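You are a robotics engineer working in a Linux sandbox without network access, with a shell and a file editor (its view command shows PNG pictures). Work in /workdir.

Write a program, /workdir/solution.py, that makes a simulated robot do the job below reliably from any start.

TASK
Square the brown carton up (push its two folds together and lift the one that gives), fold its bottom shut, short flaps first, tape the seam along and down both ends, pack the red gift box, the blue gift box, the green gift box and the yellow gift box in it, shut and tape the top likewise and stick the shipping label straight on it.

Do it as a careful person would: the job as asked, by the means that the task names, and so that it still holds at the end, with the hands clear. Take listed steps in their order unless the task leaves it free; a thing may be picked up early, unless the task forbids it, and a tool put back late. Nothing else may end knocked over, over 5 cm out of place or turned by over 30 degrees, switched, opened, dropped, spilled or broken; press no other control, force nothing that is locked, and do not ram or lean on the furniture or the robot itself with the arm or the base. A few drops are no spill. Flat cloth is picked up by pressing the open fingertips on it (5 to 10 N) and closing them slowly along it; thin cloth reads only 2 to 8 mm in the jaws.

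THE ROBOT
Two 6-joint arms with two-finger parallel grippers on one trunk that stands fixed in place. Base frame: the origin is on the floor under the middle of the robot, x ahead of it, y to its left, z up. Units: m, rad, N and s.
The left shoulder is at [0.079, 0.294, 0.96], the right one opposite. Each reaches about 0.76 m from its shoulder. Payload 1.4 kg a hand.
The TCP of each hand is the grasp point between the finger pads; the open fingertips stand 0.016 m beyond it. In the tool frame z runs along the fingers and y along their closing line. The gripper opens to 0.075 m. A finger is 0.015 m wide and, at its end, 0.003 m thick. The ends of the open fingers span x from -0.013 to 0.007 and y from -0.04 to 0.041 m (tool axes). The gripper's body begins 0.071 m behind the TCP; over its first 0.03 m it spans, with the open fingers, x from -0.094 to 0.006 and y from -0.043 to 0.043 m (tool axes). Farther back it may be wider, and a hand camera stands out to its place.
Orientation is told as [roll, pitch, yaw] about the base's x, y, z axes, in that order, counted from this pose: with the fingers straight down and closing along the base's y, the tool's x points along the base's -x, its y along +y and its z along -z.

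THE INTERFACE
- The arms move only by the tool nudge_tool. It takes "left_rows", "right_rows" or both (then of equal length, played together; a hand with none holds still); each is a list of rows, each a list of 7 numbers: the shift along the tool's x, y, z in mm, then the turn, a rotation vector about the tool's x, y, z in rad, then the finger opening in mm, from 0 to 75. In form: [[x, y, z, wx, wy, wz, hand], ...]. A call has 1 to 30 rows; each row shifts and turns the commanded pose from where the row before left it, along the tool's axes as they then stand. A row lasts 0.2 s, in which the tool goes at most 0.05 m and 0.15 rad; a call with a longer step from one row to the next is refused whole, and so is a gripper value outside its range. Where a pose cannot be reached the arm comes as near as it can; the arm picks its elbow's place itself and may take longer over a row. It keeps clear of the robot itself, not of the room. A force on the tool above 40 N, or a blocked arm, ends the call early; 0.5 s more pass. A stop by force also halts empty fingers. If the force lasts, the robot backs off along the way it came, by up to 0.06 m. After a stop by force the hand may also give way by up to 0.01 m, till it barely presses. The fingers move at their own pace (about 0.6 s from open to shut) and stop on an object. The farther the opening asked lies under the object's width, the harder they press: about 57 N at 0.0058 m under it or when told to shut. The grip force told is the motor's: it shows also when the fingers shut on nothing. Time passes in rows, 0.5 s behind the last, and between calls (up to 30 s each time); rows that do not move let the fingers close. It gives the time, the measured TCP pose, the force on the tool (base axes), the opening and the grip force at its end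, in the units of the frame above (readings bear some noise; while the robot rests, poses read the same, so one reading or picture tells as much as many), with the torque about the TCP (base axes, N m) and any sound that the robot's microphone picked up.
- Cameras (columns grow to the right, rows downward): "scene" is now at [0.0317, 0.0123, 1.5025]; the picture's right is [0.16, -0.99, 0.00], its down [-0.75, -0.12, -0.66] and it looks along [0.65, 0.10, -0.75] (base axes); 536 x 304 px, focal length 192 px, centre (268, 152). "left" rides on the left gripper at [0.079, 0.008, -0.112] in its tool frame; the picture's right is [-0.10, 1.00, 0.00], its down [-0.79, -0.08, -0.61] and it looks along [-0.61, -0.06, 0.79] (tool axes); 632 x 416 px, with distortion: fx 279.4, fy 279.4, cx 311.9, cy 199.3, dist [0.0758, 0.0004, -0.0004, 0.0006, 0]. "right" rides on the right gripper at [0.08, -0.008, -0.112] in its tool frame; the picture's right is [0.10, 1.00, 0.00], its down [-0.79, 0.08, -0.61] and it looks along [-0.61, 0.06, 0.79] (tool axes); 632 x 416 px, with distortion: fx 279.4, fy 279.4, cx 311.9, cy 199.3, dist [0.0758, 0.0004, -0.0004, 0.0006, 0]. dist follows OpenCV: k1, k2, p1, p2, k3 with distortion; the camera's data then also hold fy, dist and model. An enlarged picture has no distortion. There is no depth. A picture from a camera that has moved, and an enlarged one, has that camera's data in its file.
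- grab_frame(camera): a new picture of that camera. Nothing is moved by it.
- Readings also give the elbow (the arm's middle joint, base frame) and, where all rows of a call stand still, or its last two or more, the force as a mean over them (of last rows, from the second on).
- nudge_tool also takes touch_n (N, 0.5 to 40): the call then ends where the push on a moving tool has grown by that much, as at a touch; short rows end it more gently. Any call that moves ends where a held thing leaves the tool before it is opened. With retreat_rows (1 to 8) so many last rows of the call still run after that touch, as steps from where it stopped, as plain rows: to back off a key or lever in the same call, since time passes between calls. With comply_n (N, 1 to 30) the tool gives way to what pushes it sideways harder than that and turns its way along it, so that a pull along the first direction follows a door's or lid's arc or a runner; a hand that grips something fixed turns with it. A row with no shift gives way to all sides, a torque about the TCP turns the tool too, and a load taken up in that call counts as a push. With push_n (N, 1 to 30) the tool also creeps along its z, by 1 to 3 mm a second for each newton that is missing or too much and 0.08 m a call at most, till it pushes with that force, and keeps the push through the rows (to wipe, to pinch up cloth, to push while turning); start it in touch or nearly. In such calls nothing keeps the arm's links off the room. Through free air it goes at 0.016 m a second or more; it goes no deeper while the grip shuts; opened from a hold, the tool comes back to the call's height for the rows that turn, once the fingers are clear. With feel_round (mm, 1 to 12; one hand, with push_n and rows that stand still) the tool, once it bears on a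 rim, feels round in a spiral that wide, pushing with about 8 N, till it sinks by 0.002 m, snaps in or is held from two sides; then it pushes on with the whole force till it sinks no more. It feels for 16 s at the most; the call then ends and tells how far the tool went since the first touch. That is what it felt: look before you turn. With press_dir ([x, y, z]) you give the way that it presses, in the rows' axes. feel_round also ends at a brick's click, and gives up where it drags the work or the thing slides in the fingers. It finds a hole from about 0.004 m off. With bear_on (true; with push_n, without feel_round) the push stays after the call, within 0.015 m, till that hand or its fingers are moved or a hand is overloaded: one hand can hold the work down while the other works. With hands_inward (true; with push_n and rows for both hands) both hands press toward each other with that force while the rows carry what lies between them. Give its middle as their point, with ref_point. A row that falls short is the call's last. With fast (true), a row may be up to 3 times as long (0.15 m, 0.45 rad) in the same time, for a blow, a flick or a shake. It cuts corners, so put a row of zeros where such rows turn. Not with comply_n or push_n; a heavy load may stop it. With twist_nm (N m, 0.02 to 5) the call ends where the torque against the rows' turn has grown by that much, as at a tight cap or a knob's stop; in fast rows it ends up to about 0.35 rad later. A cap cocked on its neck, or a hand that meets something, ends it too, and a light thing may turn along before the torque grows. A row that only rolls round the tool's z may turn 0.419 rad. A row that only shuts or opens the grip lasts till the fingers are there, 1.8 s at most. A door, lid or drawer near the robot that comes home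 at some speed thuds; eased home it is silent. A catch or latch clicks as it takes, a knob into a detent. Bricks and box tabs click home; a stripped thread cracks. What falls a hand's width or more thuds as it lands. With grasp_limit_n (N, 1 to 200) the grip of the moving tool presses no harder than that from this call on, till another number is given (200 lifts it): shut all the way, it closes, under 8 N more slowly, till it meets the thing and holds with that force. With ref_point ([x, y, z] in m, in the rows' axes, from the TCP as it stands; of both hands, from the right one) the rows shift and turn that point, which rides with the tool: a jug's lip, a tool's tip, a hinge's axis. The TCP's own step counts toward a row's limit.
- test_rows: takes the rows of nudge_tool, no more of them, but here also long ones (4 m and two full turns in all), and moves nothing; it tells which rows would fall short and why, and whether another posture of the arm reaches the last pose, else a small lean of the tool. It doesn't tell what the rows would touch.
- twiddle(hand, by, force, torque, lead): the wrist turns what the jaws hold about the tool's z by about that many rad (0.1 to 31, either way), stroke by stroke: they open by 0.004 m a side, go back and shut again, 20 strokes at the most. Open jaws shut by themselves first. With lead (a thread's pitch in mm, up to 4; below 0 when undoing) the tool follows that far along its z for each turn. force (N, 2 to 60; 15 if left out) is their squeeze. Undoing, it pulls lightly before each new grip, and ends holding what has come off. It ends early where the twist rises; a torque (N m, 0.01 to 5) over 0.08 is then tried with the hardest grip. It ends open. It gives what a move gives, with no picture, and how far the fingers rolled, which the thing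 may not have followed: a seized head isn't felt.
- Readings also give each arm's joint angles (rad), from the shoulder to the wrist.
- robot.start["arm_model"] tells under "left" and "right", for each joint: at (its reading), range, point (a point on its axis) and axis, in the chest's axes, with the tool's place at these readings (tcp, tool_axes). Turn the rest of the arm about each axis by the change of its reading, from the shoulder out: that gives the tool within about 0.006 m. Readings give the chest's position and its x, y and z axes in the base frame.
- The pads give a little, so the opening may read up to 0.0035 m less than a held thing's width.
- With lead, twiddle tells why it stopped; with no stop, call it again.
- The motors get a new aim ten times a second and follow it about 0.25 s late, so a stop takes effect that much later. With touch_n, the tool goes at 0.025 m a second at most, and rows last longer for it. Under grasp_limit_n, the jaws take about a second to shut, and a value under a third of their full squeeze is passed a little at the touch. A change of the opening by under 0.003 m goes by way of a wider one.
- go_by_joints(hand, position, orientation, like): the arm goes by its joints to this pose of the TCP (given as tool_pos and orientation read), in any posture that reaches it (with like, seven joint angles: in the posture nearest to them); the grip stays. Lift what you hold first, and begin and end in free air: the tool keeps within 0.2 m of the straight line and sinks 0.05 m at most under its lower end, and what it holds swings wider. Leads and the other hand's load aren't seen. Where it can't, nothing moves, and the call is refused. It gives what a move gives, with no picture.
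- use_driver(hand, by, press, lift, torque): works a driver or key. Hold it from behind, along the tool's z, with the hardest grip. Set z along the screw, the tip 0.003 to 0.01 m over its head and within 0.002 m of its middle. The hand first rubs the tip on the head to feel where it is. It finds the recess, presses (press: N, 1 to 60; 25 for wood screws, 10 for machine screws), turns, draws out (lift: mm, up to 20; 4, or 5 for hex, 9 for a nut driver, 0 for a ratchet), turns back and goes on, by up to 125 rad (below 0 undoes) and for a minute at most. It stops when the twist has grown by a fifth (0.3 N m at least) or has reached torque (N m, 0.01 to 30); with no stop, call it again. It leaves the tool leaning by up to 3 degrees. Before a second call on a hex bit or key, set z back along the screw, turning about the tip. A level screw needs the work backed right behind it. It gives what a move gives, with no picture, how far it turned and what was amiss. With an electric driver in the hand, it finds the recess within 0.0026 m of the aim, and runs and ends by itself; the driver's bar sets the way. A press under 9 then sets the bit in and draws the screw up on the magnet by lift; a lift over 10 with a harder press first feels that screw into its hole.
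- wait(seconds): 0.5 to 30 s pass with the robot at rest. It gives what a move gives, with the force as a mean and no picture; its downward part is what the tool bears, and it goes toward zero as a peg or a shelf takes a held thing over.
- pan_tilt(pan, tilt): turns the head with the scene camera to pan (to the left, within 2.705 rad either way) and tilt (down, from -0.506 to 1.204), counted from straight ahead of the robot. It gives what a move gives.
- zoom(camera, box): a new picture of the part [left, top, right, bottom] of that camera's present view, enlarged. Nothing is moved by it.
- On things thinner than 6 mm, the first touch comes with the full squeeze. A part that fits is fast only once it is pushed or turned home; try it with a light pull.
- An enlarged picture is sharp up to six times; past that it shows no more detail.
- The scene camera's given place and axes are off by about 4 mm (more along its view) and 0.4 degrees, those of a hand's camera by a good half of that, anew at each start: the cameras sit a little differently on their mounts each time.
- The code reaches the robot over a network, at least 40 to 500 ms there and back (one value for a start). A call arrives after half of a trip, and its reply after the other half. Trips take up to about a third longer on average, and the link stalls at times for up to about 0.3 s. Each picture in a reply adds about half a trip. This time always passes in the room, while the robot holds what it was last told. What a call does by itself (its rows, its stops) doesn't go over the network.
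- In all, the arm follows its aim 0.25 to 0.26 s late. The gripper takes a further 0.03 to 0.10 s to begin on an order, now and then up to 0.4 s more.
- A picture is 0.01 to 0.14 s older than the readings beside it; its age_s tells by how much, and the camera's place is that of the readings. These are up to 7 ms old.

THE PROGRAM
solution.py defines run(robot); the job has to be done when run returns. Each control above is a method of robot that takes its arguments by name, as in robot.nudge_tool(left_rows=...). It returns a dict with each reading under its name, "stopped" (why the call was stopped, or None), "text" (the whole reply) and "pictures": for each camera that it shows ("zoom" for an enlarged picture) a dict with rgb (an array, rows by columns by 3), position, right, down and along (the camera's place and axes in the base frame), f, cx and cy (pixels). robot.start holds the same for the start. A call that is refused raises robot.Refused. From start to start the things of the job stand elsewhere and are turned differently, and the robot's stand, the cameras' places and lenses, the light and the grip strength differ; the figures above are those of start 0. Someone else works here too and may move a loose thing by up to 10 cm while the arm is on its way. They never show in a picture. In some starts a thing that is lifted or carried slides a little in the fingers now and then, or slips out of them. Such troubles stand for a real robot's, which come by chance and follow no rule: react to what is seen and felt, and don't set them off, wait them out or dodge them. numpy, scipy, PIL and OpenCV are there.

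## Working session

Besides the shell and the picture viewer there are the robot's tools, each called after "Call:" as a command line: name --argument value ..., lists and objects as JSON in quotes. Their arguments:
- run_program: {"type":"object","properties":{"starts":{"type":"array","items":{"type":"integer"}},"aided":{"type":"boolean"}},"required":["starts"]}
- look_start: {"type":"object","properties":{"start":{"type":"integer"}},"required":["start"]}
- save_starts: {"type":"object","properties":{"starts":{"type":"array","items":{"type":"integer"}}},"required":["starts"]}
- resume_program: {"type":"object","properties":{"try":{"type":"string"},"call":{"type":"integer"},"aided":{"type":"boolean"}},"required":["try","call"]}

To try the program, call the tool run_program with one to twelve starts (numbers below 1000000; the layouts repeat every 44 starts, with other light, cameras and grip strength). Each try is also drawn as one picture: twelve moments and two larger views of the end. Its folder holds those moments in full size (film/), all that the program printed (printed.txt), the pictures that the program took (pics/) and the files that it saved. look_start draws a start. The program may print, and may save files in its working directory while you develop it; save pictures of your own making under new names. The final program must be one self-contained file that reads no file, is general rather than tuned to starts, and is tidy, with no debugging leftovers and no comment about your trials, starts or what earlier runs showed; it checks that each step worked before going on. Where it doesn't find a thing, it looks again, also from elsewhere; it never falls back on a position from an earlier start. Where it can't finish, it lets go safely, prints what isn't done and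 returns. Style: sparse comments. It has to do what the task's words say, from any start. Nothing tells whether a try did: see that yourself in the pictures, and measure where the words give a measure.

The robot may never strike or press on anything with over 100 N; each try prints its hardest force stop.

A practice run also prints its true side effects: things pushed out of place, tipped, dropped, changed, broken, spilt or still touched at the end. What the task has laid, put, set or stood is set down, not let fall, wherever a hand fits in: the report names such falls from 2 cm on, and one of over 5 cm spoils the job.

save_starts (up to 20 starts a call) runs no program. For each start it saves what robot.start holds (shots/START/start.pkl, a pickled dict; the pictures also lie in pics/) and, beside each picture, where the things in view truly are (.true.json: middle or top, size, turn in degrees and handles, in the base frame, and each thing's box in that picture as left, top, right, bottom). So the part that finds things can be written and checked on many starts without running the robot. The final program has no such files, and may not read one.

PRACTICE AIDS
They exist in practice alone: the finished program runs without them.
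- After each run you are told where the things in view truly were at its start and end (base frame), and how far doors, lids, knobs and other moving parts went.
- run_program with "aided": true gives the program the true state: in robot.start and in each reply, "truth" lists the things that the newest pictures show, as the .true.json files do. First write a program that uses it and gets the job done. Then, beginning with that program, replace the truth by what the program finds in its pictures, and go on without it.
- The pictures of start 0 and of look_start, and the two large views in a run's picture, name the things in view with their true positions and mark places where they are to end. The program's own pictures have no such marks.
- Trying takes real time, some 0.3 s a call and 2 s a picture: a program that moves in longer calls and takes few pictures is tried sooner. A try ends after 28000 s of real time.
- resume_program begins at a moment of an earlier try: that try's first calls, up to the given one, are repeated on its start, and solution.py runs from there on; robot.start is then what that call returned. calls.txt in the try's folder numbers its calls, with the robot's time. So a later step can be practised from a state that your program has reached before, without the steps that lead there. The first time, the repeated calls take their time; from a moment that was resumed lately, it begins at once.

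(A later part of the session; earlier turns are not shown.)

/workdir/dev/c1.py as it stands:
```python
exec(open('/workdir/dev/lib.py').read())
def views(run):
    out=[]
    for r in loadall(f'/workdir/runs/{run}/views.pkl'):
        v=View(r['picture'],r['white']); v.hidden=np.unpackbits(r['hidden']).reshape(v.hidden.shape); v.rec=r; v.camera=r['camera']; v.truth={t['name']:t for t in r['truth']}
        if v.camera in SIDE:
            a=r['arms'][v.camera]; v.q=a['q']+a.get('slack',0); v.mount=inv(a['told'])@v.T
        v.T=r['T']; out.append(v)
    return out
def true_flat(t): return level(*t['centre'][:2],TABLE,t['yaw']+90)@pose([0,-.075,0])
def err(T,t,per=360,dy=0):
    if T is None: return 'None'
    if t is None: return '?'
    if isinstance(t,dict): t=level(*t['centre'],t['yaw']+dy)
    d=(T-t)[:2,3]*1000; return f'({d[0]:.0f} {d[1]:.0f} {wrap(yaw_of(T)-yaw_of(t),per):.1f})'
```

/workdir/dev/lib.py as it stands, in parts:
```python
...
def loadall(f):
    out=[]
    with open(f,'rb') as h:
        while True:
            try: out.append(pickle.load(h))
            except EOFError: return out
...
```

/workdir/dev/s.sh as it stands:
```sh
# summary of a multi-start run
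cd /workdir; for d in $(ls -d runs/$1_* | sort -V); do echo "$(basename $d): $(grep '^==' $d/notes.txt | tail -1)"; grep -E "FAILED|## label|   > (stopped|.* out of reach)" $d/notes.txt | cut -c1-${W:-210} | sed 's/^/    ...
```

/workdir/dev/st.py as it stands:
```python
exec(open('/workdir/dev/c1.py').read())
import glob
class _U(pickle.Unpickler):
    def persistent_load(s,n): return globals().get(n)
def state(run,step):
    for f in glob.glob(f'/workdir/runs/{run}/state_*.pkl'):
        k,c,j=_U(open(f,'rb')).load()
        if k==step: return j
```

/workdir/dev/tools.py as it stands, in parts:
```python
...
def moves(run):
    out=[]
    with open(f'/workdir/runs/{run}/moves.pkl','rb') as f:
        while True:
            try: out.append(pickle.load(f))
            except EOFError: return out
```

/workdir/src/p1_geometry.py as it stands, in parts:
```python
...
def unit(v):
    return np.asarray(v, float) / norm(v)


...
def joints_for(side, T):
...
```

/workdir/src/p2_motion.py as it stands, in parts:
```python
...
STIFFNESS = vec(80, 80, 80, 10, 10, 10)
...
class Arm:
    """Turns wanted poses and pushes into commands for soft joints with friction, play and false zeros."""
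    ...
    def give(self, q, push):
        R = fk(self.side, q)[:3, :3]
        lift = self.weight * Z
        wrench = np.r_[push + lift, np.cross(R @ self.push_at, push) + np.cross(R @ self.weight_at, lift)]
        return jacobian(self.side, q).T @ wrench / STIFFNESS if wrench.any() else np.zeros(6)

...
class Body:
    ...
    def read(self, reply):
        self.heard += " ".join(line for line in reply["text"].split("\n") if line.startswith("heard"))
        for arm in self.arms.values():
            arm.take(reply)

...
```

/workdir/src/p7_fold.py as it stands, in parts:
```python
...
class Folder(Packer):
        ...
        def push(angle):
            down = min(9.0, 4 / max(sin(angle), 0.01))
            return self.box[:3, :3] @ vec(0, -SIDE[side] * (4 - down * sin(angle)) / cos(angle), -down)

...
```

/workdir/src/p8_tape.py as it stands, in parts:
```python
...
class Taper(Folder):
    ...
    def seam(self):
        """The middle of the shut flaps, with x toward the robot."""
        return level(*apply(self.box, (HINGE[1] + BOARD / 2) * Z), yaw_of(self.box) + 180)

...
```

```bash
cd /workdir; cat > dev/t1.py <<'E'
# tails: believed/true height of the roller at each small step
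import re,sys,glob
for d in sorted(glob.glob(f'/workdir/runs/{sys.argv[1]}_start{sys.argv[2] if len(sys.argv)>2 else "*"}'),key=lambda d:int(d.split('start')[1])):
    o=[]; prev=''
    for l in open(d+'/notes.txt'):
        m=re.search(r'#\d+ (\w+):\d+ \(([-\d ]+)\) p(\d+)',l)
        if not m: continue
        b=m[2].split(); t=re.search(r'T\(([-\d ]+)\)',l); t=t[1].split() if t else '???'
        s=f"{b[2]}/{t[2]}"+'S'*l.count('snap')+'*'*l.count('rip')
        if m[1]=='fly_roller':
            if any('[' in x for x in o): print(d.split('start')[1].ljust(2),*o)
            o=[f'fly{b[0]} '+s]
        elif m[1]=='press_tail': o.append(f'[{b[0]}/{t[0]} {s}]')
        elif m[1]=='run_roller': o.append(f'p{m[3]}:{s}')
        else: o.append(s if '*' in s or 'S' in s else t[2])
E
python3 dev/t1.py 052; bash dev/s.sh 052
```

```text
4  fly-141 -19/-23 [-118/-123 -25/-29*] -29 -30 -33 -36 -39 -39/-42* -42 -33/-36* -24 -9/-13*
4  fly139 -19/-20 -20 -19 [127/127 -10/-13*] -12 -13 -13 -14 -18 -21 -26 -27 -28 -30 -30 -35/-38* p42:-32/-37 p46:-32/-36 p50:-32/-35S
4  fly-138 -24/-29 [-121/-127 -25/-29*] -30 -31 -35 -37 -39 -39/-42* -42 -36/-38* -31 -22 -9/-12*
4  fly139 -17/-17 [124/127 -15/-18*] -18 -21/-23* -26 -30 -35 -38 -37/-41* p44:-38/-41 p46:-36/-39S*
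13 fly-142 -15/-17 -24 [-128/-125 -26/-25*] -27 -28 -33 -34 -34 -34 -34 -35 -36 -39 -39 -42 -42 -44 -46 -46 -45/-44* -44 -44 -38/-38* -33 -26 -18/-18*
13 fly141 -17/-23 [124/127 -17/-27*] -26 -26 -25 -30 -34 -37 -38 -30/-40* p42:-28/-37 p46:-28/-36S
13 fly-135 -24/-23 [-128/-124 -25/-23*] -23 -23 -26 -27 -30 -30 -30 -31 -31 -31 -32 -34 -34 -36 -36 -36 -37 -38 -40 -40 -40 -41 -41 -42 -43 -43 -43 -38 -37 -35 -34 -31 -25 -20 -14/-13*
13 fly140 -22/-25 -25 -17 [123/126 -10/-18*] -18 -18 -16/-23* -27 -33 -37 -40 -35/-45* p46:-38/-46S
16 fly-140 -18/-28 -28 -45 -34 [-118/-125 -22/-32] -23/-32* -32 -32 -32 -31 -32 -35 -36 -40 -41 -44 -44 -45 -48 -48 -48 -49 -50 -45/-52S -53 -54 -54 -54 -49 -29/-38* -37 -29 -27 1/-8* -13 -18
16 fly-139 -19/-19 [-120/-124 -23/-24*] -26 -27 -30 -32 -33 -36 -38 -39 -41/-42* -42 -43 -34/-34* -32 -16/-16* -14
17 fly-141 -22/-21 [-125/-124 -22/-20*] -20 -21 -27 -28 -29 -29 -32 -36 -38 -40 -40 -40 -40 -41 -41 -42 -42 -43 -43 -43 -45 -45 -45 -45 -49/-45* -45 -45 -45 -33/-29* -27 -22 -15/-13*
17 fly135 -18/-17 [116/125 -12/-11] -17/-19* -23 -25 -24 -24 -25 -27 -32 -36 -39 -39/-42* p42:-40/-41 p46:-42/-42 p50:-42/-42S
17 fly-144 -8/-8 -13 -22 [-125/-125 -40/-39*] -40 -40 -40 -40 -40 -40 -40 -40 -40 -40 -41 -41 -41 -41 -41 -41 -41 -41 -44 -44 -44 -47 -47 -47 -45 -45 -44 -41 -41 -39 -38/-37* -32 -24 -18/-18*
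17 fly138 -21/-17 -19 -11 [80/86 23/25]
17 fly-138 -25/-26 [-125/-124 -23/-22*] -24 -28 -30 -30 -31 -33 -34 -35 -37 -39 -39 -39 -39 -39 -39 -39 -39 -39 -40 -40 -40 -48 -49 -48 -46 -43 -43 -35/-33* -33 -30 -25 -20
17 fly138 -21/-18 -19 -10 [118/127 -7/-7*] -9 -13 -19 -24/-25* -29 -34 -37 -39/-41* p43:-39/-40 p47:-38/-38S
052_start4: == end @579 1253s
052_start13: == end @607 1304s
052_start16: == 7 tape the bottom @241 486s
        > stopped in row 4 (left hand): the held thing left the tool; the commanded pose is now the measured one
        > left hand out of reach, approached as far as the arm can: row 1 (row 1: the arm would meet the other arm; short by 0.005 m and 0.017 rad)
     FAILED tape the bottom Trouble('the right hand cannot reach its work') tape_seam:1638 tape_near_end:1616 fly_roller:1548 move:368
        > stopped in row 4 (left hand): the force on the tool passed its limit at 40 N (the readings are from after the stop); the commanded pose is now the measured one
     FAILED tape the bottom Trouble('the right hand cannot reach its work') tape_seam:1637 tape_top:1613 run_roller:1534 move:368
052_start17: == end @737 1401s
     FAILED tape the top Trouble("the roller has slipped over the carton's edge") tape_seam:1638 tape_near_end:1618 press_tail:1576
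```

```bash
cd /workdir; cat > dev/k12.py <<'E'
# k12.py run step from to : force on the roller as told by each wrist joint
exec(open('/workdir/dev/st.py').read())
run=sys.argv[1]; j=state(run,int(sys.argv[2])); R=j.seam()[:3,:3]; N={int(l.split()[0][1:]):l for l in open(f'runs/{run}/notes.txt') if l.startswith(' #')}
prev=None; n=0
for m in loadall(f'runs/{run}/moves.pkl'):
    a=Arm.__new__(Arm); a.__dict__.update(m['arms']['right'])
    if m['call']>int(sys.argv[3]) and m['by'].startswith(('inch','press_t')) and a.push.any() and (n:=n+1)<=int(sys.argv[4]):
        d=joints_for('right',a.command)-a.q; g0=a.give(a.q,np.zeros(3)); g1=a.give(a.q,unit(a.push))-g0
        l=N[m['call']]
        if n==1: print('lever',np.round(g1*STIFFNESS,2))
        if n%2 or 'rip' in l: print(m['call'],'F',np.round(((d-g0)/g1)[[2,3,4]],1),'lead',np.round(a.lead[1:],0).astype(int),'dq',np.round((a.q-prev)*1000).astype(int),l.split('T(')[1].split(')')[0],'u',l.split('(')[1].split()[0],'rip'*('rip' in l))
    prev=a.q
E
python3 dev/k12.py 052_start13 18 400 36;  python3 dev/k12.py 052_start4 7 100 11
```

```text
lever [ 0.17  0.14  0.28  0.28 -0.05  0.13]
483 F [19.6  3.9  4.1] lead [-1  1 -1  0  0] dq [  2 -83 162 -92  -1  -1] -124 -2 -23 u -128 rip
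485 F [19.9  4.2  4.1] lead [-1  1 -1  0  0] dq [  0 -13  29 -23  -2   3] -125 -1 -23 u -127 
487 F [20.7  4.   4.6] lead [-1  1 -1  0  0] dq [ -2  -1   9  -1   0 -10] -125 -0 -27 u -126 
489 F [22.5  3.9  4.8] lead [-1  1 -1  0  0] dq [ 0  1 -1  0  0  0] -124 1 -30 u -126 
491 F [25.3  3.5  4.1] lead [-1  1 -1  0  0] dq [-2  1  4 -2 -4 -4] -125 1 -31 u -127 
493 F [25.6  3.2  3.2] lead [-1  1 -1  0  0] dq [-2  2 -1  2 -5 -4] -124 -0 -31 u -127 
495 F [22.7  3.6  0.8] lead [-1  1 -1  0  0] dq [ 0  2  3 -5 -1 -1] -127 1 -34 u -128 
497 F [17.9  4.1  0.1] lead [-1  1 -1  0  0] dq [  0  -2  12 -14  -3   2] -126 -1 -36 u -128 
499 F [20.5  3.5 -0.2] lead [-1  1 -1  0  0] dq [-1  2 -2  2 -2 -4] -127 -1 -36 u -129 
501 F [20.9  3.4 -1.2] lead [-1  1 -1  0  0] dq [ 0  3 -2  1 -2 -3] -127 -1 -38 u -129 
503 F [19.8  3.4 -1.1] lead [-1  1 -1  0  0] dq [ 0  1 -2  0  0  0] -127 -1 -40 u -129 
505 F [21.7  3.  -1.1] lead [-1  1 -1  0  0] dq [ 1  2  1 -3  0 -1] -127 0 -41 u -129 
507 F [18.7  3.1 -1.2] lead [-1  1 -1  0  0] dq [-1  0  4 -6 -1  1] -126 1 -42 u -131 
509 F [12.1  4.5 -1.4] lead [-1  1 -1  0  0] dq [  0   6 -13  14   0  -6] -128 1 -43 u -130 
511 F [13.2  4.4  0.6] lead [-1  1 -1  0  0] dq [  0   4 -36  46   8  -5] -127 4 -38 u -129 
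513 F [10.2  5.1  2.1] lead [-1  1 -1  0  0] dq [  1   3 -21  26   4  -3] -126 5 -35 u -128 
515 F [7.9 5.5 3.2] lead [-1  1 -1  0  0] dq [ -1   1 -20  24   4  -1] -124 5 -31 u -127 
517 F [10.6  5.2  3.6] lead [-1  1 -1  0  0] dq [  1   5 -29  27   0   0] -125 5 -20 u -127 
518 F [14.4  4.7  3.9] lead [-1  1 -1  0  0] dq [  0   3 -35  32   1   0] -125 5 -13 u -127 rip
lever [ 0.17  0.07  0.24  0.28 -0.07  0.14]
226 F [18.4  2.7  6.4] lead [-1  1 -1  0  1] dq [   3 -137  271 -111   -3    9] -123 4 -29 u -118 rip
228 F [17.8  3.2  5.9] lead [-1  1 -1  0  1] dq [  0 -26  57 -43   0  -2] -123 5 -30 u -116 
230 F [16.1  3.5  5.4] lead [-1  1 -1  0  1] dq [  1  -1  13 -14  -1   4] -125 4 -36 u -116 
232 F [12.9  3.8  5.3] lead [-1  1 -1  0  1] dq [  2  -2  16 -19  -1   6] -124 3 -42 u -116 rip
234 F [-1.   5.4  5.4] lead [-1  1 -1  0  1] dq [  1  -1 -22  19   0   3] -124 2 -36 u -116 rip
236 F [2.1 5.  5.2] lead [-1  1 -1  0  1] dq [  0   2 -49  44  -1  -2] -125 2 -13 u -116 rip
```

```bash
cd /workdir; ls; wc -l src/*.py; cat src/p8_tape.py
```

```text
dev
m.png
m2.png
pics
runs
shots
solution.py
src
src_bak_047
start0
  215 src/p1_geometry.py
  227 src/p2_motion.py
  202 src/p3_vision.py
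  208 src/p4_eyes.py
  109 src/p5_job.py
  179 src/p6_gifts.py
  270 src/p7_fold.py
  239 src/p8_tape.py
   84 src/p8z_label.py
   66 src/p9_job.py
 1799 total


# ---------------------------------------------------------------- taping

GRASP = vec(-0.04, -0.018, 0)
END = HALF[0] + BOARD
ROLLER_RADIUS = 0.0125


class Taper(Folder):
    def hold_gun(self, hold):
        self.hold = hold
        self.right.bear(3.8, apply(inv(hold), 0.015 * X), apply(inv(hold), ROLLER))

    def holds_gun(self):
        return self.right.jaw < 15 < self.right.width < 32

    def need_gun(self):
        if not self.holds_gun():
            raise Trouble("the tape gun has slipped out of the fingers")

    def take_gun(self):
        arm, holds = self.right, [tip(GRASP - 0.02 * Z, rot(Y, -lean) @ DOWN) for lean in (22, 17, 12, 7, 2, 27, 32)]
        doubted = None
        for _ in range(6):
            self.find_gun()
            if not self.gun_out and apart(self.gun, self.home)[0] > 0.03:
                self.home = self.gun
            hold = next((H for H in holds if arm.margin(self.gun @ H, self.home @ H) > 0.03), holds[0])
            self.hop(TABLE + 0.12, right=shifted(self.gun @ hold, 0.08 * Z), jaw=60, exact=True, grasp_limit_n=200)
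            seen, share = fit_on_table(self.eyes.look("right"), GUN, self.gun, (24, 14, 7, 3))
            if share > 0.66 and apart(seen, self.gun)[0] < 0.02:
                self.gun = seen
            elif doubted is None or apart(doubted, self.gun)[0] > 0.01:
                doubted = self.gun
                self.park("right")
                continue
            self.move(right=shifted(self.gun @ hold, 0.045 * Z), speed=0.05, exact=True)
            self.move(right=self.gun @ hold, speed=0.05, exact=True)
            self.settle("right")
            self.grip("right", 0)
            self.gun_out = True
            if self.holds_gun():
                self.hold_gun(hold)
                self.move(right=shifted(self.gun @ hold, 0.1 * Z), speed=0.06)
            if self.holds_gun():
                return
            arm.bear()
            self.grip("right", 60)
            self.park("right")
        raise Trouble("the tape gun does not come up")

    def gun_aloft(self):
        return shifted(self.home @ self.hold, vec(0.42, -0.38, TABLE + 0.26) - self.home[:3, 3])

    def put_gun_back(self):
        for _ in range(3):
            if not self.holds_gun():
                self.take_gun()
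            hand = self.home @ self.hold
            if self.right.goal[2, 3] > TABLE + 0.16:
                self.swing(right=self.gun_aloft(), speed=0.15)
            self.swing(right=shifted(hand, 0.1 * Z), speed=0.15)
            if self.holds_gun():
                self.move(right=shifted(hand, 0.015 * Z), speed=0.06, exact=True)
                self.move(right=hand, speed=0.02)
            self.right.bear()
            self.move(right=self.right.goal, exact=True)
            self.open_slowly("right", (26, 32, 40, 50, 60))
            self.move(right=shifted(hand, 0.08 * Z), speed=0.06)
            self.park("right")
            self.gun = self.home
            self.find_gun()
            if within(self.gun, self.home, 0.028, 18):
                self.gun_out = False
                return
        raise Trouble("the tape gun does not lie in its place")

    def see_gun(self):
        """Takes from one picture how the gun sits in the hand and where the carton stands."""
        self.need_gun()
        T = self.right.at @ inv(self.hold)
        view = self.eyes.zoom(np.concatenate([*apply(T, GUN_BLOCKS), *self.carton()]), 0.015)
        view.hidden |= cv2.dilate(view.cover(apply(T, GUN_BLOCKS)), None, iterations=8)
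        found = carton_in(view, self.box, self.upper, self.lower)
        if found is not None:
            self.box = found[0]
        view.hidden = view.blank()
        view.hide(arm_balls("left", self.left.at, self.left.width))
        seen = held_gun_in(view, T, GRASP)
        if seen is not None:
            self.hold_gun(inv(seen) @ self.right.at)

    def seam(self):
        """The middle of the shut flaps, with x toward the robot."""
        return level(*apply(self.box, (HINGE[1] + BOARD / 2) * Z), yaw_of(self.box) + 180)

    def roller(self):
        return apply(inv(self.seam()), self.right.end)

    def gun_pose(self, u, w, pitch, skew=0):
        return self.seam() @ pose([u, 0, w] + self.felt, rot(Z, skew) @ axes(Y, vec(-cos(pitch), 0, -sin(pitch)))) @ pose(-ROLLER)

    def gun_fits(self, gun):
        hand = gun @ self.hold
        return (self.right.margin(hand) > 0.08 and room(arm_balls("right", hand, 22)[:-15], TRUNK + [RIGHT_SHOULDER]) > 0.01
                and room(apply(gun, np.linspace(HANDLE[:4], HANDLE[4:], 5).reshape(-1, 3)), TRUNK) > 0.012)

    def gun_at(self, u, w, pitch):
        """The hand's pose that puts the roller so far along the seam and so high, with the pitch as near as the arm allows."""
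        changes = sorted(itertools.product(range(-20, 21, 2), range(-6, 7, 2)), key=lambda c: c[0] ** 2 + 3 * c[1] ** 2)
        guns = (self.gun_pose(u, w, pitch + more, skew) for more, skew in changes)
        return next(filter(self.gun_fits, guns), self.gun_pose(u, w, pitch)) @ self.hold

    def run_roller(self, slope, press, stations):
        """Presses the roller along a face of the carton, mending its way at each station, until the tape is heard to part."""
        arm, R = self.right, self.seam()[:3, :3]
        along, _, out = rot(Y, slope).T
        for u, w, pitch in stations:
            self.need_gun()
            if "snap" in self.heard:
                return
            arm.goal = arm.at
            self.move(right=self.gun_at(u + ROLLER_RADIUS * out[0], w + ROLLER_RADIUS * out[2], pitch), speed=0.02, spin=12, rest=1,
                      push={"right": R @ (self.drag[0] * along + self.drag[1] * Y - press * out)})
            miss = arm.miss @ R
            self.drag = np.clip(self.drag - vec(50 * miss @ along, 35 * miss[1]), -2.5, 2.5)
            self.felt = np.clip(self.felt + 0.7 * (miss @ out) * out, [-0.025, 0, -0.012], [0.025, 0, 0.012])

    def need_tape(self, rips):
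        """Tape that has taken hold is heard to rip off its roll."""
        heard, self.heard = self.heard, ""
        if "snap" in heard or heard.count("rip") < rips:
            raise Trouble("the tape has parted early" if "snap" in heard else "the tape does not take hold")

    def fly_roller(self, *stations):
        self.right.goal, self.drag = self.right.at, np.zeros(2)
        self.move(right=[self.right.goal] + [self.gun_at(*station) for station in stations], speed=0.04, spin=20, exact=True)

    def bear_down(self, force, along=0.0):
        self.move(left=self.left.goal, push={"left": self.seam()[:3, :3] @ vec(along, 0, -force)})

    def inch(self, step):
        """A small step up or down that keeps the roller in line and, if it presses, on its wall."""
        arm, R = self.right, self.seam()[:3, :3]
        self.need_gun()
        arm.goal = shifted(arm.goal, R @ vec(0.7 * arm.push.any() * arm.miss @ R[:, 0], -0.3 * self.roller()[1], step))
        self.move(right=arm.goal, push={"right": arm.push})

    def inch_to(self, w):
        for _ in range(14):
            if abs(way := w - self.roller()[2]) < 0.004:
                return
            self.inch(np.clip(0.8 * way, -0.008, 0.008))

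    def press_tail(self, end, w):
        """Presses the roller on an end wall and inches it down until tape is heard to pay out near the wall's middle."""
        arm, out = self.right, end * self.seam()[:3, 0]
        self.inch_to(w)
        self.bear_down(13, 2.3 * end)
        on_wall = shifted(arm.goal, (END + ROLLER_RADIUS - end * self.roller()[0]) * out)
        self.move(right=[on_wall, on_wall], speed=0.02, rest=1, push={"right": [-1.5 * out, -5.5 * out]})
        for _ in range(24):
            w, known = self.roller()[2], len(self.heard)
            if w > 0.006:
                raise Trouble("the roller has slipped over the carton's edge")
            if w < -0.048 or "snap" in self.heard:
                break
            self.inch(-0.003 if w < -0.02 else -0.005)
            if "rip" in self.heard[known:] and (w + self.roller()[2]) / 2 < -0.027:
                break
        self.felt = vec(self.roller()[0] - end * (END + ROLLER_RADIUS), 0, 0)
        return self.roller()[2]

    def tape_far_end(self):
        self.fly_roller((-0.15, 0.02, 62), (-0.14, -0.024, 76))
        self.heard = ""
        lowest = self.press_tail(-1, -0.022)
        self.heard = ""
        self.inch_to(lowest + 0.032)
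        self.need_tape(1)
        on_wall, self.felt = self.right.at, vec(self.felt[0], 0, 0.008)
        self.bear_down(10)
        self.fly_roller((-0.128, 0.008, 75), (-0.13, 0.025, 70))
        self.see_gun()
        self.felt[0] = np.clip(apply(inv(self.seam()) @ on_wall, self.right.push_at)[0] + END + ROLLER_RADIUS - 0.006, -0.008, 0.008)

    def tape_top(self):
        stations = lambda *places: [(u, 0, np.interp(u, (-0.1, 0, 0.1), (64, 48, 40))) for u in places]
        behind = lambda up, out=0.0: self.left.eased(self.box @ resting([0.06, 0.01 + out, HINGE[1] + 0.002 + up], rot(X, -40) @ axes(-Z, Y)))
        self.fly_roller((-0.097, 0.025, 64))
        self.run_roller(0, 6.5, stations(-0.097, -0.085))
        self.need_tape(0)
        self.move(left=[self.straddle(0.01), shifted(self.straddle(0.03), vec(-0.02, 0.02, 0))], speed=0.05)
        self.swing(left=[shifted(self.straddle(0.04), vec(-0.05, 0.14, 0)), behind(0.04, 0.13)], jaw=40)
        self.see_gun()
        self.felt[0] = 0
        self.run_roller(0, 6.5, stations(*np.linspace(-0.068, 0.04, 7)))
        self.need_tape(2)
        self.move(left=behind(0.02))
        self.move(left=behind(0), push={"left": -8 * Z}, speed=0.04)
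        self.see_gun()
        self.run_roller(0, 6.5, stations(0.058, 0.075, 0.09, 0.103))

    def tape_near_end(self):
        self.fly_roller((0.11, 0.02, 38), (0.135, 0.012, 38), (0.135, -0.008, 38))
        self.need_tape(1)
        lowest = self.press_tail(1, -0.014)
        self.run_roller(90, 5.5, [(END, lowest + 0.003, pitch) for pitch in range(42, 67, 4)])
        self.bear_down(12)
        self.fly_roller((0.15, -0.04, 52), (0.15, 0.04, 42))
        if "snap" not in self.heard or "rip" not in self.heard:
            raise Trouble("the tape is not pressed on and cut at the near end")

    def tape_seam(self):
        self.felt = vec(0, 0, 0.008)
        if not self.left.push.any():
            self.shut_again()
        for _ in range(3):
            if not self.holds_gun():
                self.take_gun()
                self.swing(right=self.gun_aloft(), speed=0.15)
        self.need_gun()
        self.swing(right=self.gun_at(-0.15, 0.04, 55), speed=0.15, exact=True)
        self.see_gun()
        self.tape_far_end()
        self.tape_top()
        self.tape_near_end()
        self.move(left=shifted(self.left.goal, 0.04 * Z), speed=0.05)
        self.park("left")
        self.move(right=self.gun_at(0, 0.08, 40))

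    def lift_gun_off(self):
        """Takes the gun off the carton from wherever it is. Rising, it draws the tape over its blade."""
        u, v, w = self.roller()
        if abs(v) < 0.08 and w < 0.07:
            self.felt, pitch = np.zeros(3), np.interp(u, (-0.12, 0, 0.12), (72, 52, 42))
            u += 0.015 * np.sign(u) * (w < 0.005)
            self.fly_roller((u, w + 0.01, pitch), (u, 0.04, pitch), (u, 0.09, 45))
```

```bash
cd /workdir; cat src/p2_motion.py
```

```text
# ---------------------------------------------------------------- motion

STIFFNESS = vec(80, 80, 80, 10, 10, 10)
FRICTION = vec(6.5, 7, 7, 24, 19, 15) / 1000
PLAY = 0.002
TRUNK = [block((-0.2, -0.41, 0), (0.15, 0.41, 0.89)), block((-0.1, -0.06, 0), (0.07, 0.06, 0.96))]
RIGHT_SHOULDER = block((0, -0.36, 0.89), (0.12, -0.24, 1))


class Arm:
    """Turns wanted poses and pushes into commands for soft joints with friction, play and false zeros."""

    def __init__(self, side, reading):
        self.side = side
        self.base, self.offset = np.eye(4), np.zeros(6)
        self.q, self.slack = np.zeros(6), np.zeros(6)
        self.jaw = 75.0
        self.bear()
        self.take(reading)
        self.relax()
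        self.command = self.told

    def bear(self, weight=0.0, weight_at=FINGERTIP, push_at=FINGERTIP):
        self.weight, self.weight_at, self.push_at = weight, weight_at, push_at

    def take(self, reading):
        R = Rotation.from_euler("xyz", reading[self.side + "_orientation"]).as_matrix() @ DOWN
        self.told = pose(reading[self.side + "_tool_pos"], R)
        q = joints_for(self.side, self.told)
        self.q, self.slack = q, np.clip(self.slack + self.q - q, -PLAY, PLAY)
        self.angles = [float(a) for a in reading[self.side + "_joint angles"]]
        self.width = reading[self.side + "_width"] * 1000

    @property
    def at(self):
        return self.base @ fk(self.side, self.q + self.slack + self.offset)

    @property
    def end(self):
        return apply(self.at, self.push_at)

    @property
    def miss(self):
        return self.end - apply(self.goal, self.push_at)

    def joints(self, T):
        return joints_for(self.side, inv(self.base) @ T) - self.offset

    def margin(self, *poses):
        q = np.array([self.joints(T) for T in poses])
        camera_off_trunk = room(np.array([apply(T, [0.09, 0, -0.122]) for T in poses]), TRUNK) - 0.033
        return min(np.min(q - LIMITS[:, 0]), np.min(LIMITS[:, 1] - q), 6 * camera_off_trunk)

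    def eased(self, T, spare=0.1):
        """The pose itself, or the least pitched one with the same fingertip place that the arm can take."""
        across = turn(-SIDE[self.side] * self.joints(T)[0] * Z) @ Y
        for angle in sorted(range(-70, 41, 2), key=abs):
            other = tip(apply(T, FINGERTIP), rot(across, angle) @ T[:3, :3])
            if self.margin(other) > spare:
                return other
        return T

    def relax(self):
        self.lead, self.push = np.zeros(6), np.zeros(3)
        self.command, self.goal = self.aim(self.q, self.push), self.at

    def give(self, q, push):
        R = fk(self.side, q)[:3, :3]
        lift = self.weight * Z
        wrench = np.r_[push + lift, np.cross(R @ self.push_at, push) + np.cross(R @ self.weight_at, lift)]
        return jacobian(self.side, q).T @ wrench / STIFFNESS if wrench.any() else np.zeros(6)

    def aim(self, q, push):
        """The command for these joint angles. The friction of shoulder and elbow grows with what they bear."""
        upper, *frames = links(self.side, q)
        reach = np.array([(T - upper)[:3, 3] for T in frames]) @ np.cross(upper[:3, 1], Z)
        give = self.give(q, push)
        borne = vec(0, reach @ [0.15, 0.19, 0.07] - give[1], 0.07 - give[2], 0, 0, 0)
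        return fk(self.side, np.clip(q + give + self.lead * (FRICTION + 0.19 * abs(borne)), LIMITS[:, 0] + 0.01, LIMITS[:, 1] - 0.01))

    def row(self, T, push, relax=False):
        q = self.joints(T)
        step = q - self.joints(self.goal)
        self.lead = np.zeros(6) if relax else np.clip(self.lead + np.clip(step / 0.003, -0.7, 0.7), -1, 1)
        d = inv(self.command) @ self.aim(q, push)
        d = blend(np.eye(4), d, 1 / max(1.0, norm(d[:3, 3]) / 0.049, norm(turn_of(d[:3, :3])) / 0.148))
        self.command, self.goal, self.push = self.command @ d, T, push
        return [*(d[:3, 3] * 1000).tolist(), *turn_of(d[:3, :3]).tolist(), self.jaw]


def as_paths(left, right):
    return {s: [p] if isinstance(p, np.ndarray) else list(p) for s, p in zip(SIDE, (left, right)) if p is not None}


class Body:
    def __init__(self, robot):
        self.robot = robot
        self.arms = both(lambda s: Arm(s, robot.start))
        self.left, self.right = self.arms.values()
        self.heard, self.wall = "", 0.48

    def read(self, reply):
        self.heard += " ".join(line for line in reply["text"].split("\n") if line.startswith("heard"))
        for arm in self.arms.values():
            arm.take(reply)

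    def send(self, rows, **options):
        """Plays rows and tells whether they ran to their end."""
        count = len(next(iter(rows.values())))
        size = int(np.ceil(count / np.ceil(count / 30)))
        for k in range(0, count, size):
            try:
                reply = self.robot.nudge_tool(**{s + "_rows": r[k:k + size] for s, r in rows.items()}, **options)
            except self.robot.Refused as refusal:
                reply = {**self.robot.wait(seconds=0.5), "stopped": str(refusal)}
            self.read(reply)
            if reply["stopped"] or "out of reach" in reply["text"]:
                meant = "left the tool" in reply["text"] or "blocked" in reply["text"] and all(self.arms[s].push.any() for s in rows)
                for s, arm in self.arms.items():
                    if s in rows:
                        arm.relax()
                    if s in rows or "is now the measured" in reply["text"]:
                        self.command_anew(arm)
                if reply["stopped"] and not meant:
                    raise Trouble(f"a move was stopped ({reply['stopped']})")
                return False
        return True

    def command_anew(self, arm):
        """Rows count from the last command, which a call that is cut short leaves unknown."""
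        orientation = Rotation.from_matrix(arm.command[:3, :3] @ DOWN).as_euler("xyz")
        try:
            self.read(self.robot.go_by_joints(hand=arm.side, position=arm.command[:3, 3].tolist(), orientation=orientation.tolist(), like=arm.angles))
        except self.robot.Refused:
            arm.command = arm.told

    def move(self, left=None, right=None, speed=0.1, spin=30, jaw=None, push=None, rest=0, exact=False, resume=True, **options):
        """Runs one or both hands through their poses, each pushing (N, base axes) as given for them."""
        paths = as_paths(left, right)
        steps = {s: [self.arms[s].goal] for s in paths}
        pushes = {s: [self.arms[s].push] for s in paths}
        for k in range(max(map(len, paths.values()))):
            legs = {s: (steps[s][-1], p[min(k, len(p) - 1)]) for s, p in paths.items()}
            wanted = {s: np.atleast_2d((push or {}).get(s, np.zeros(3)))[:k + 1][-1] for s in paths}
            seconds = max(max(*np.divide(apart(*legs[s]), (speed, spin)), norm(wanted[s] - pushes[s][-1]) / 18) for s in paths)
            n = max(1, int(np.ceil(seconds / 0.2 - 1e-6)))
            for s in paths:
                steps[s] += [blend(*legs[s], (i + 1) / n) for i in range(n)]
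                pushes[s] += list(np.linspace(pushes[s][-1], wanted[s], n + 1)[1:])
        for s in paths:
            if self.arms[s].margin(*steps[s]) < min(0, self.arms[s].margin(steps[s][0])) - 0.05:
                raise Trouble(f"the {s} hand cannot reach its work")
        rows = {}
        for s in paths:
            arm = self.arms[s]
            if jaw is not None:
                arm.jaw = float(jaw[s] if isinstance(jaw, dict) else jaw)
            rows[s] = [arm.row(T, f) for T, f in zip(steps[s][1:], pushes[s][1:])]
            rows[s] += [arm.row(arm.goal, arm.push) for _ in range(rest + 2 * exact)]
            if exact:
                rows[s].append(arm.row(arm.goal, arm.push, relax=True))
        if not self.send(rows, **options) and resume:
            k = np.argmin(sum(np.array([apart(T, self.arms[s].goal) for T in steps[s]]) @ [1, 0.002] for s in paths))
            self.move(**{s: steps[s][k:] for s in paths}, speed=speed, spin=spin, push={s: pushes[s][k:] for s in paths},
                      rest=rest, exact=exact, resume=False, **options)

    def rub(self, press, left=None, right=None, drag=0.6, tolerance=0.004, **options):
        """Moves hands that press down on something, making up at each pose for what friction has held them back."""
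        paths = as_paths(left, right)
        count = len(next(iter(paths.values())))
        lead = {s: (self.arms[s].at - p[0])[2, 3] * Z for s, p in paths.items()}
        pull = {}
        for k in range(count + 2):
            goals = {s: p[min(k, count - 1)] for s, p in paths.items()}
            for s in paths if k < count else ():
                way = (goals[s] - self.arms[s].at)[:3, 3] * [1, 1, 0]
                pull[s] = drag * way / max(norm(way), 0.008)
            self.move(**{s: shifted(goals[s], lead[s]) for s in paths}, push={s: press * (pull[s] - Z) for s in paths}, **options)
            misses = {s: self.arms[s].end - apply(goals[s], self.arms[s].push_at) for s in paths}
            lead = {s: np.r_[np.clip(lead[s][:2] - 0.8 * misses[s][:2], -0.04, 0.04), max(misses[s][2], 0)] for s in paths}
            if k >= count - 1 and max(norm(miss[:2]) for miss in misses.values()) < tolerance:
                return

    def swing(self, left=None, right=None, speed=0.2, **options):
        """Free travel: the TCP goes straight from pose to pose while the wrist joints turn evenly."""
        paths = as_paths(left, right)
        steps = {s: [self.arms[s].goal] for s in paths}
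        for k in range(max(map(len, paths.values()))):
            legs = {s: (steps[s][-1], p[min(k, len(p) - 1)]) for s, p in paths.items()}
            ends = {s: [joints_for(s, T) for T in legs[s]] for s in paths}
            n = 1 + int(max(max(norm(ends[s][1] - ends[s][0]) / 0.13, apart(*legs[s])[0] / speed / 0.18) for s in paths))
            for s, t in itertools.product(paths, np.linspace(0, 1, n + 1)[1:]):
                by_joints = fk(s, ends[s][0] + t * (ends[s][1] - ends[s][0]))
                straight = pose(blend(*legs[s], t)[:3, 3], by_joints[:3, :3])
                spare = min(0.06, self.arms[s].margin(*legs[s]))
                steps[s].append(legs[s][1] if t == 1 else self.arms[s].eased(self.off_wall(s, straight), spare))
        return self.move(**{s: p[1:] for s, p in steps.items()}, speed=speed, spin=41, **options)

    def off_wall(self, side, T):
        return shifted(T, min(0, self.wall - 0.012 - max(hand_balls(side, T, 75) @ [0, 1, 0, 1])) * Y)

    def hop(self, height, left=None, right=None, **options):
        """Free travel by way of a height."""
        ways = {s: [self.arms[s].eased(raised(T, height)) for T in (self.arms[s].goal, p[0])] + p for s, p in as_paths(left, right).items()}
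        return self.swing(**ways, **options)

    def settle(self, *sides, tolerance=0.002):
        for _ in range(2):
            rows = {}
            for s in sides:
                arm = self.arms[s]
                if norm(arm.miss) > tolerance:
                    arm.lead = np.clip((arm.joints(arm.goal) - arm.q) / 0.003, -1, 1)
                    rows[s] = [arm.row(arm.goal, arm.push, relax=k == 3) for k in range(4)]
            if rows:
                self.send(rows)

    def grip(self, side, jaw, **options):
        self.arms[side].jaw = float(jaw)
        self.send({side: [[0.0] * 6 + [float(jaw)]] * 3}, **options)
        return self.arms[side].width


    def open_slowly(self, side, jaws):
        self.arms[side].jaw = float(jaws[-1])
        self.send({side: [[0.0] * 6 + [float(jaw)] for jaw in jaws]})
```

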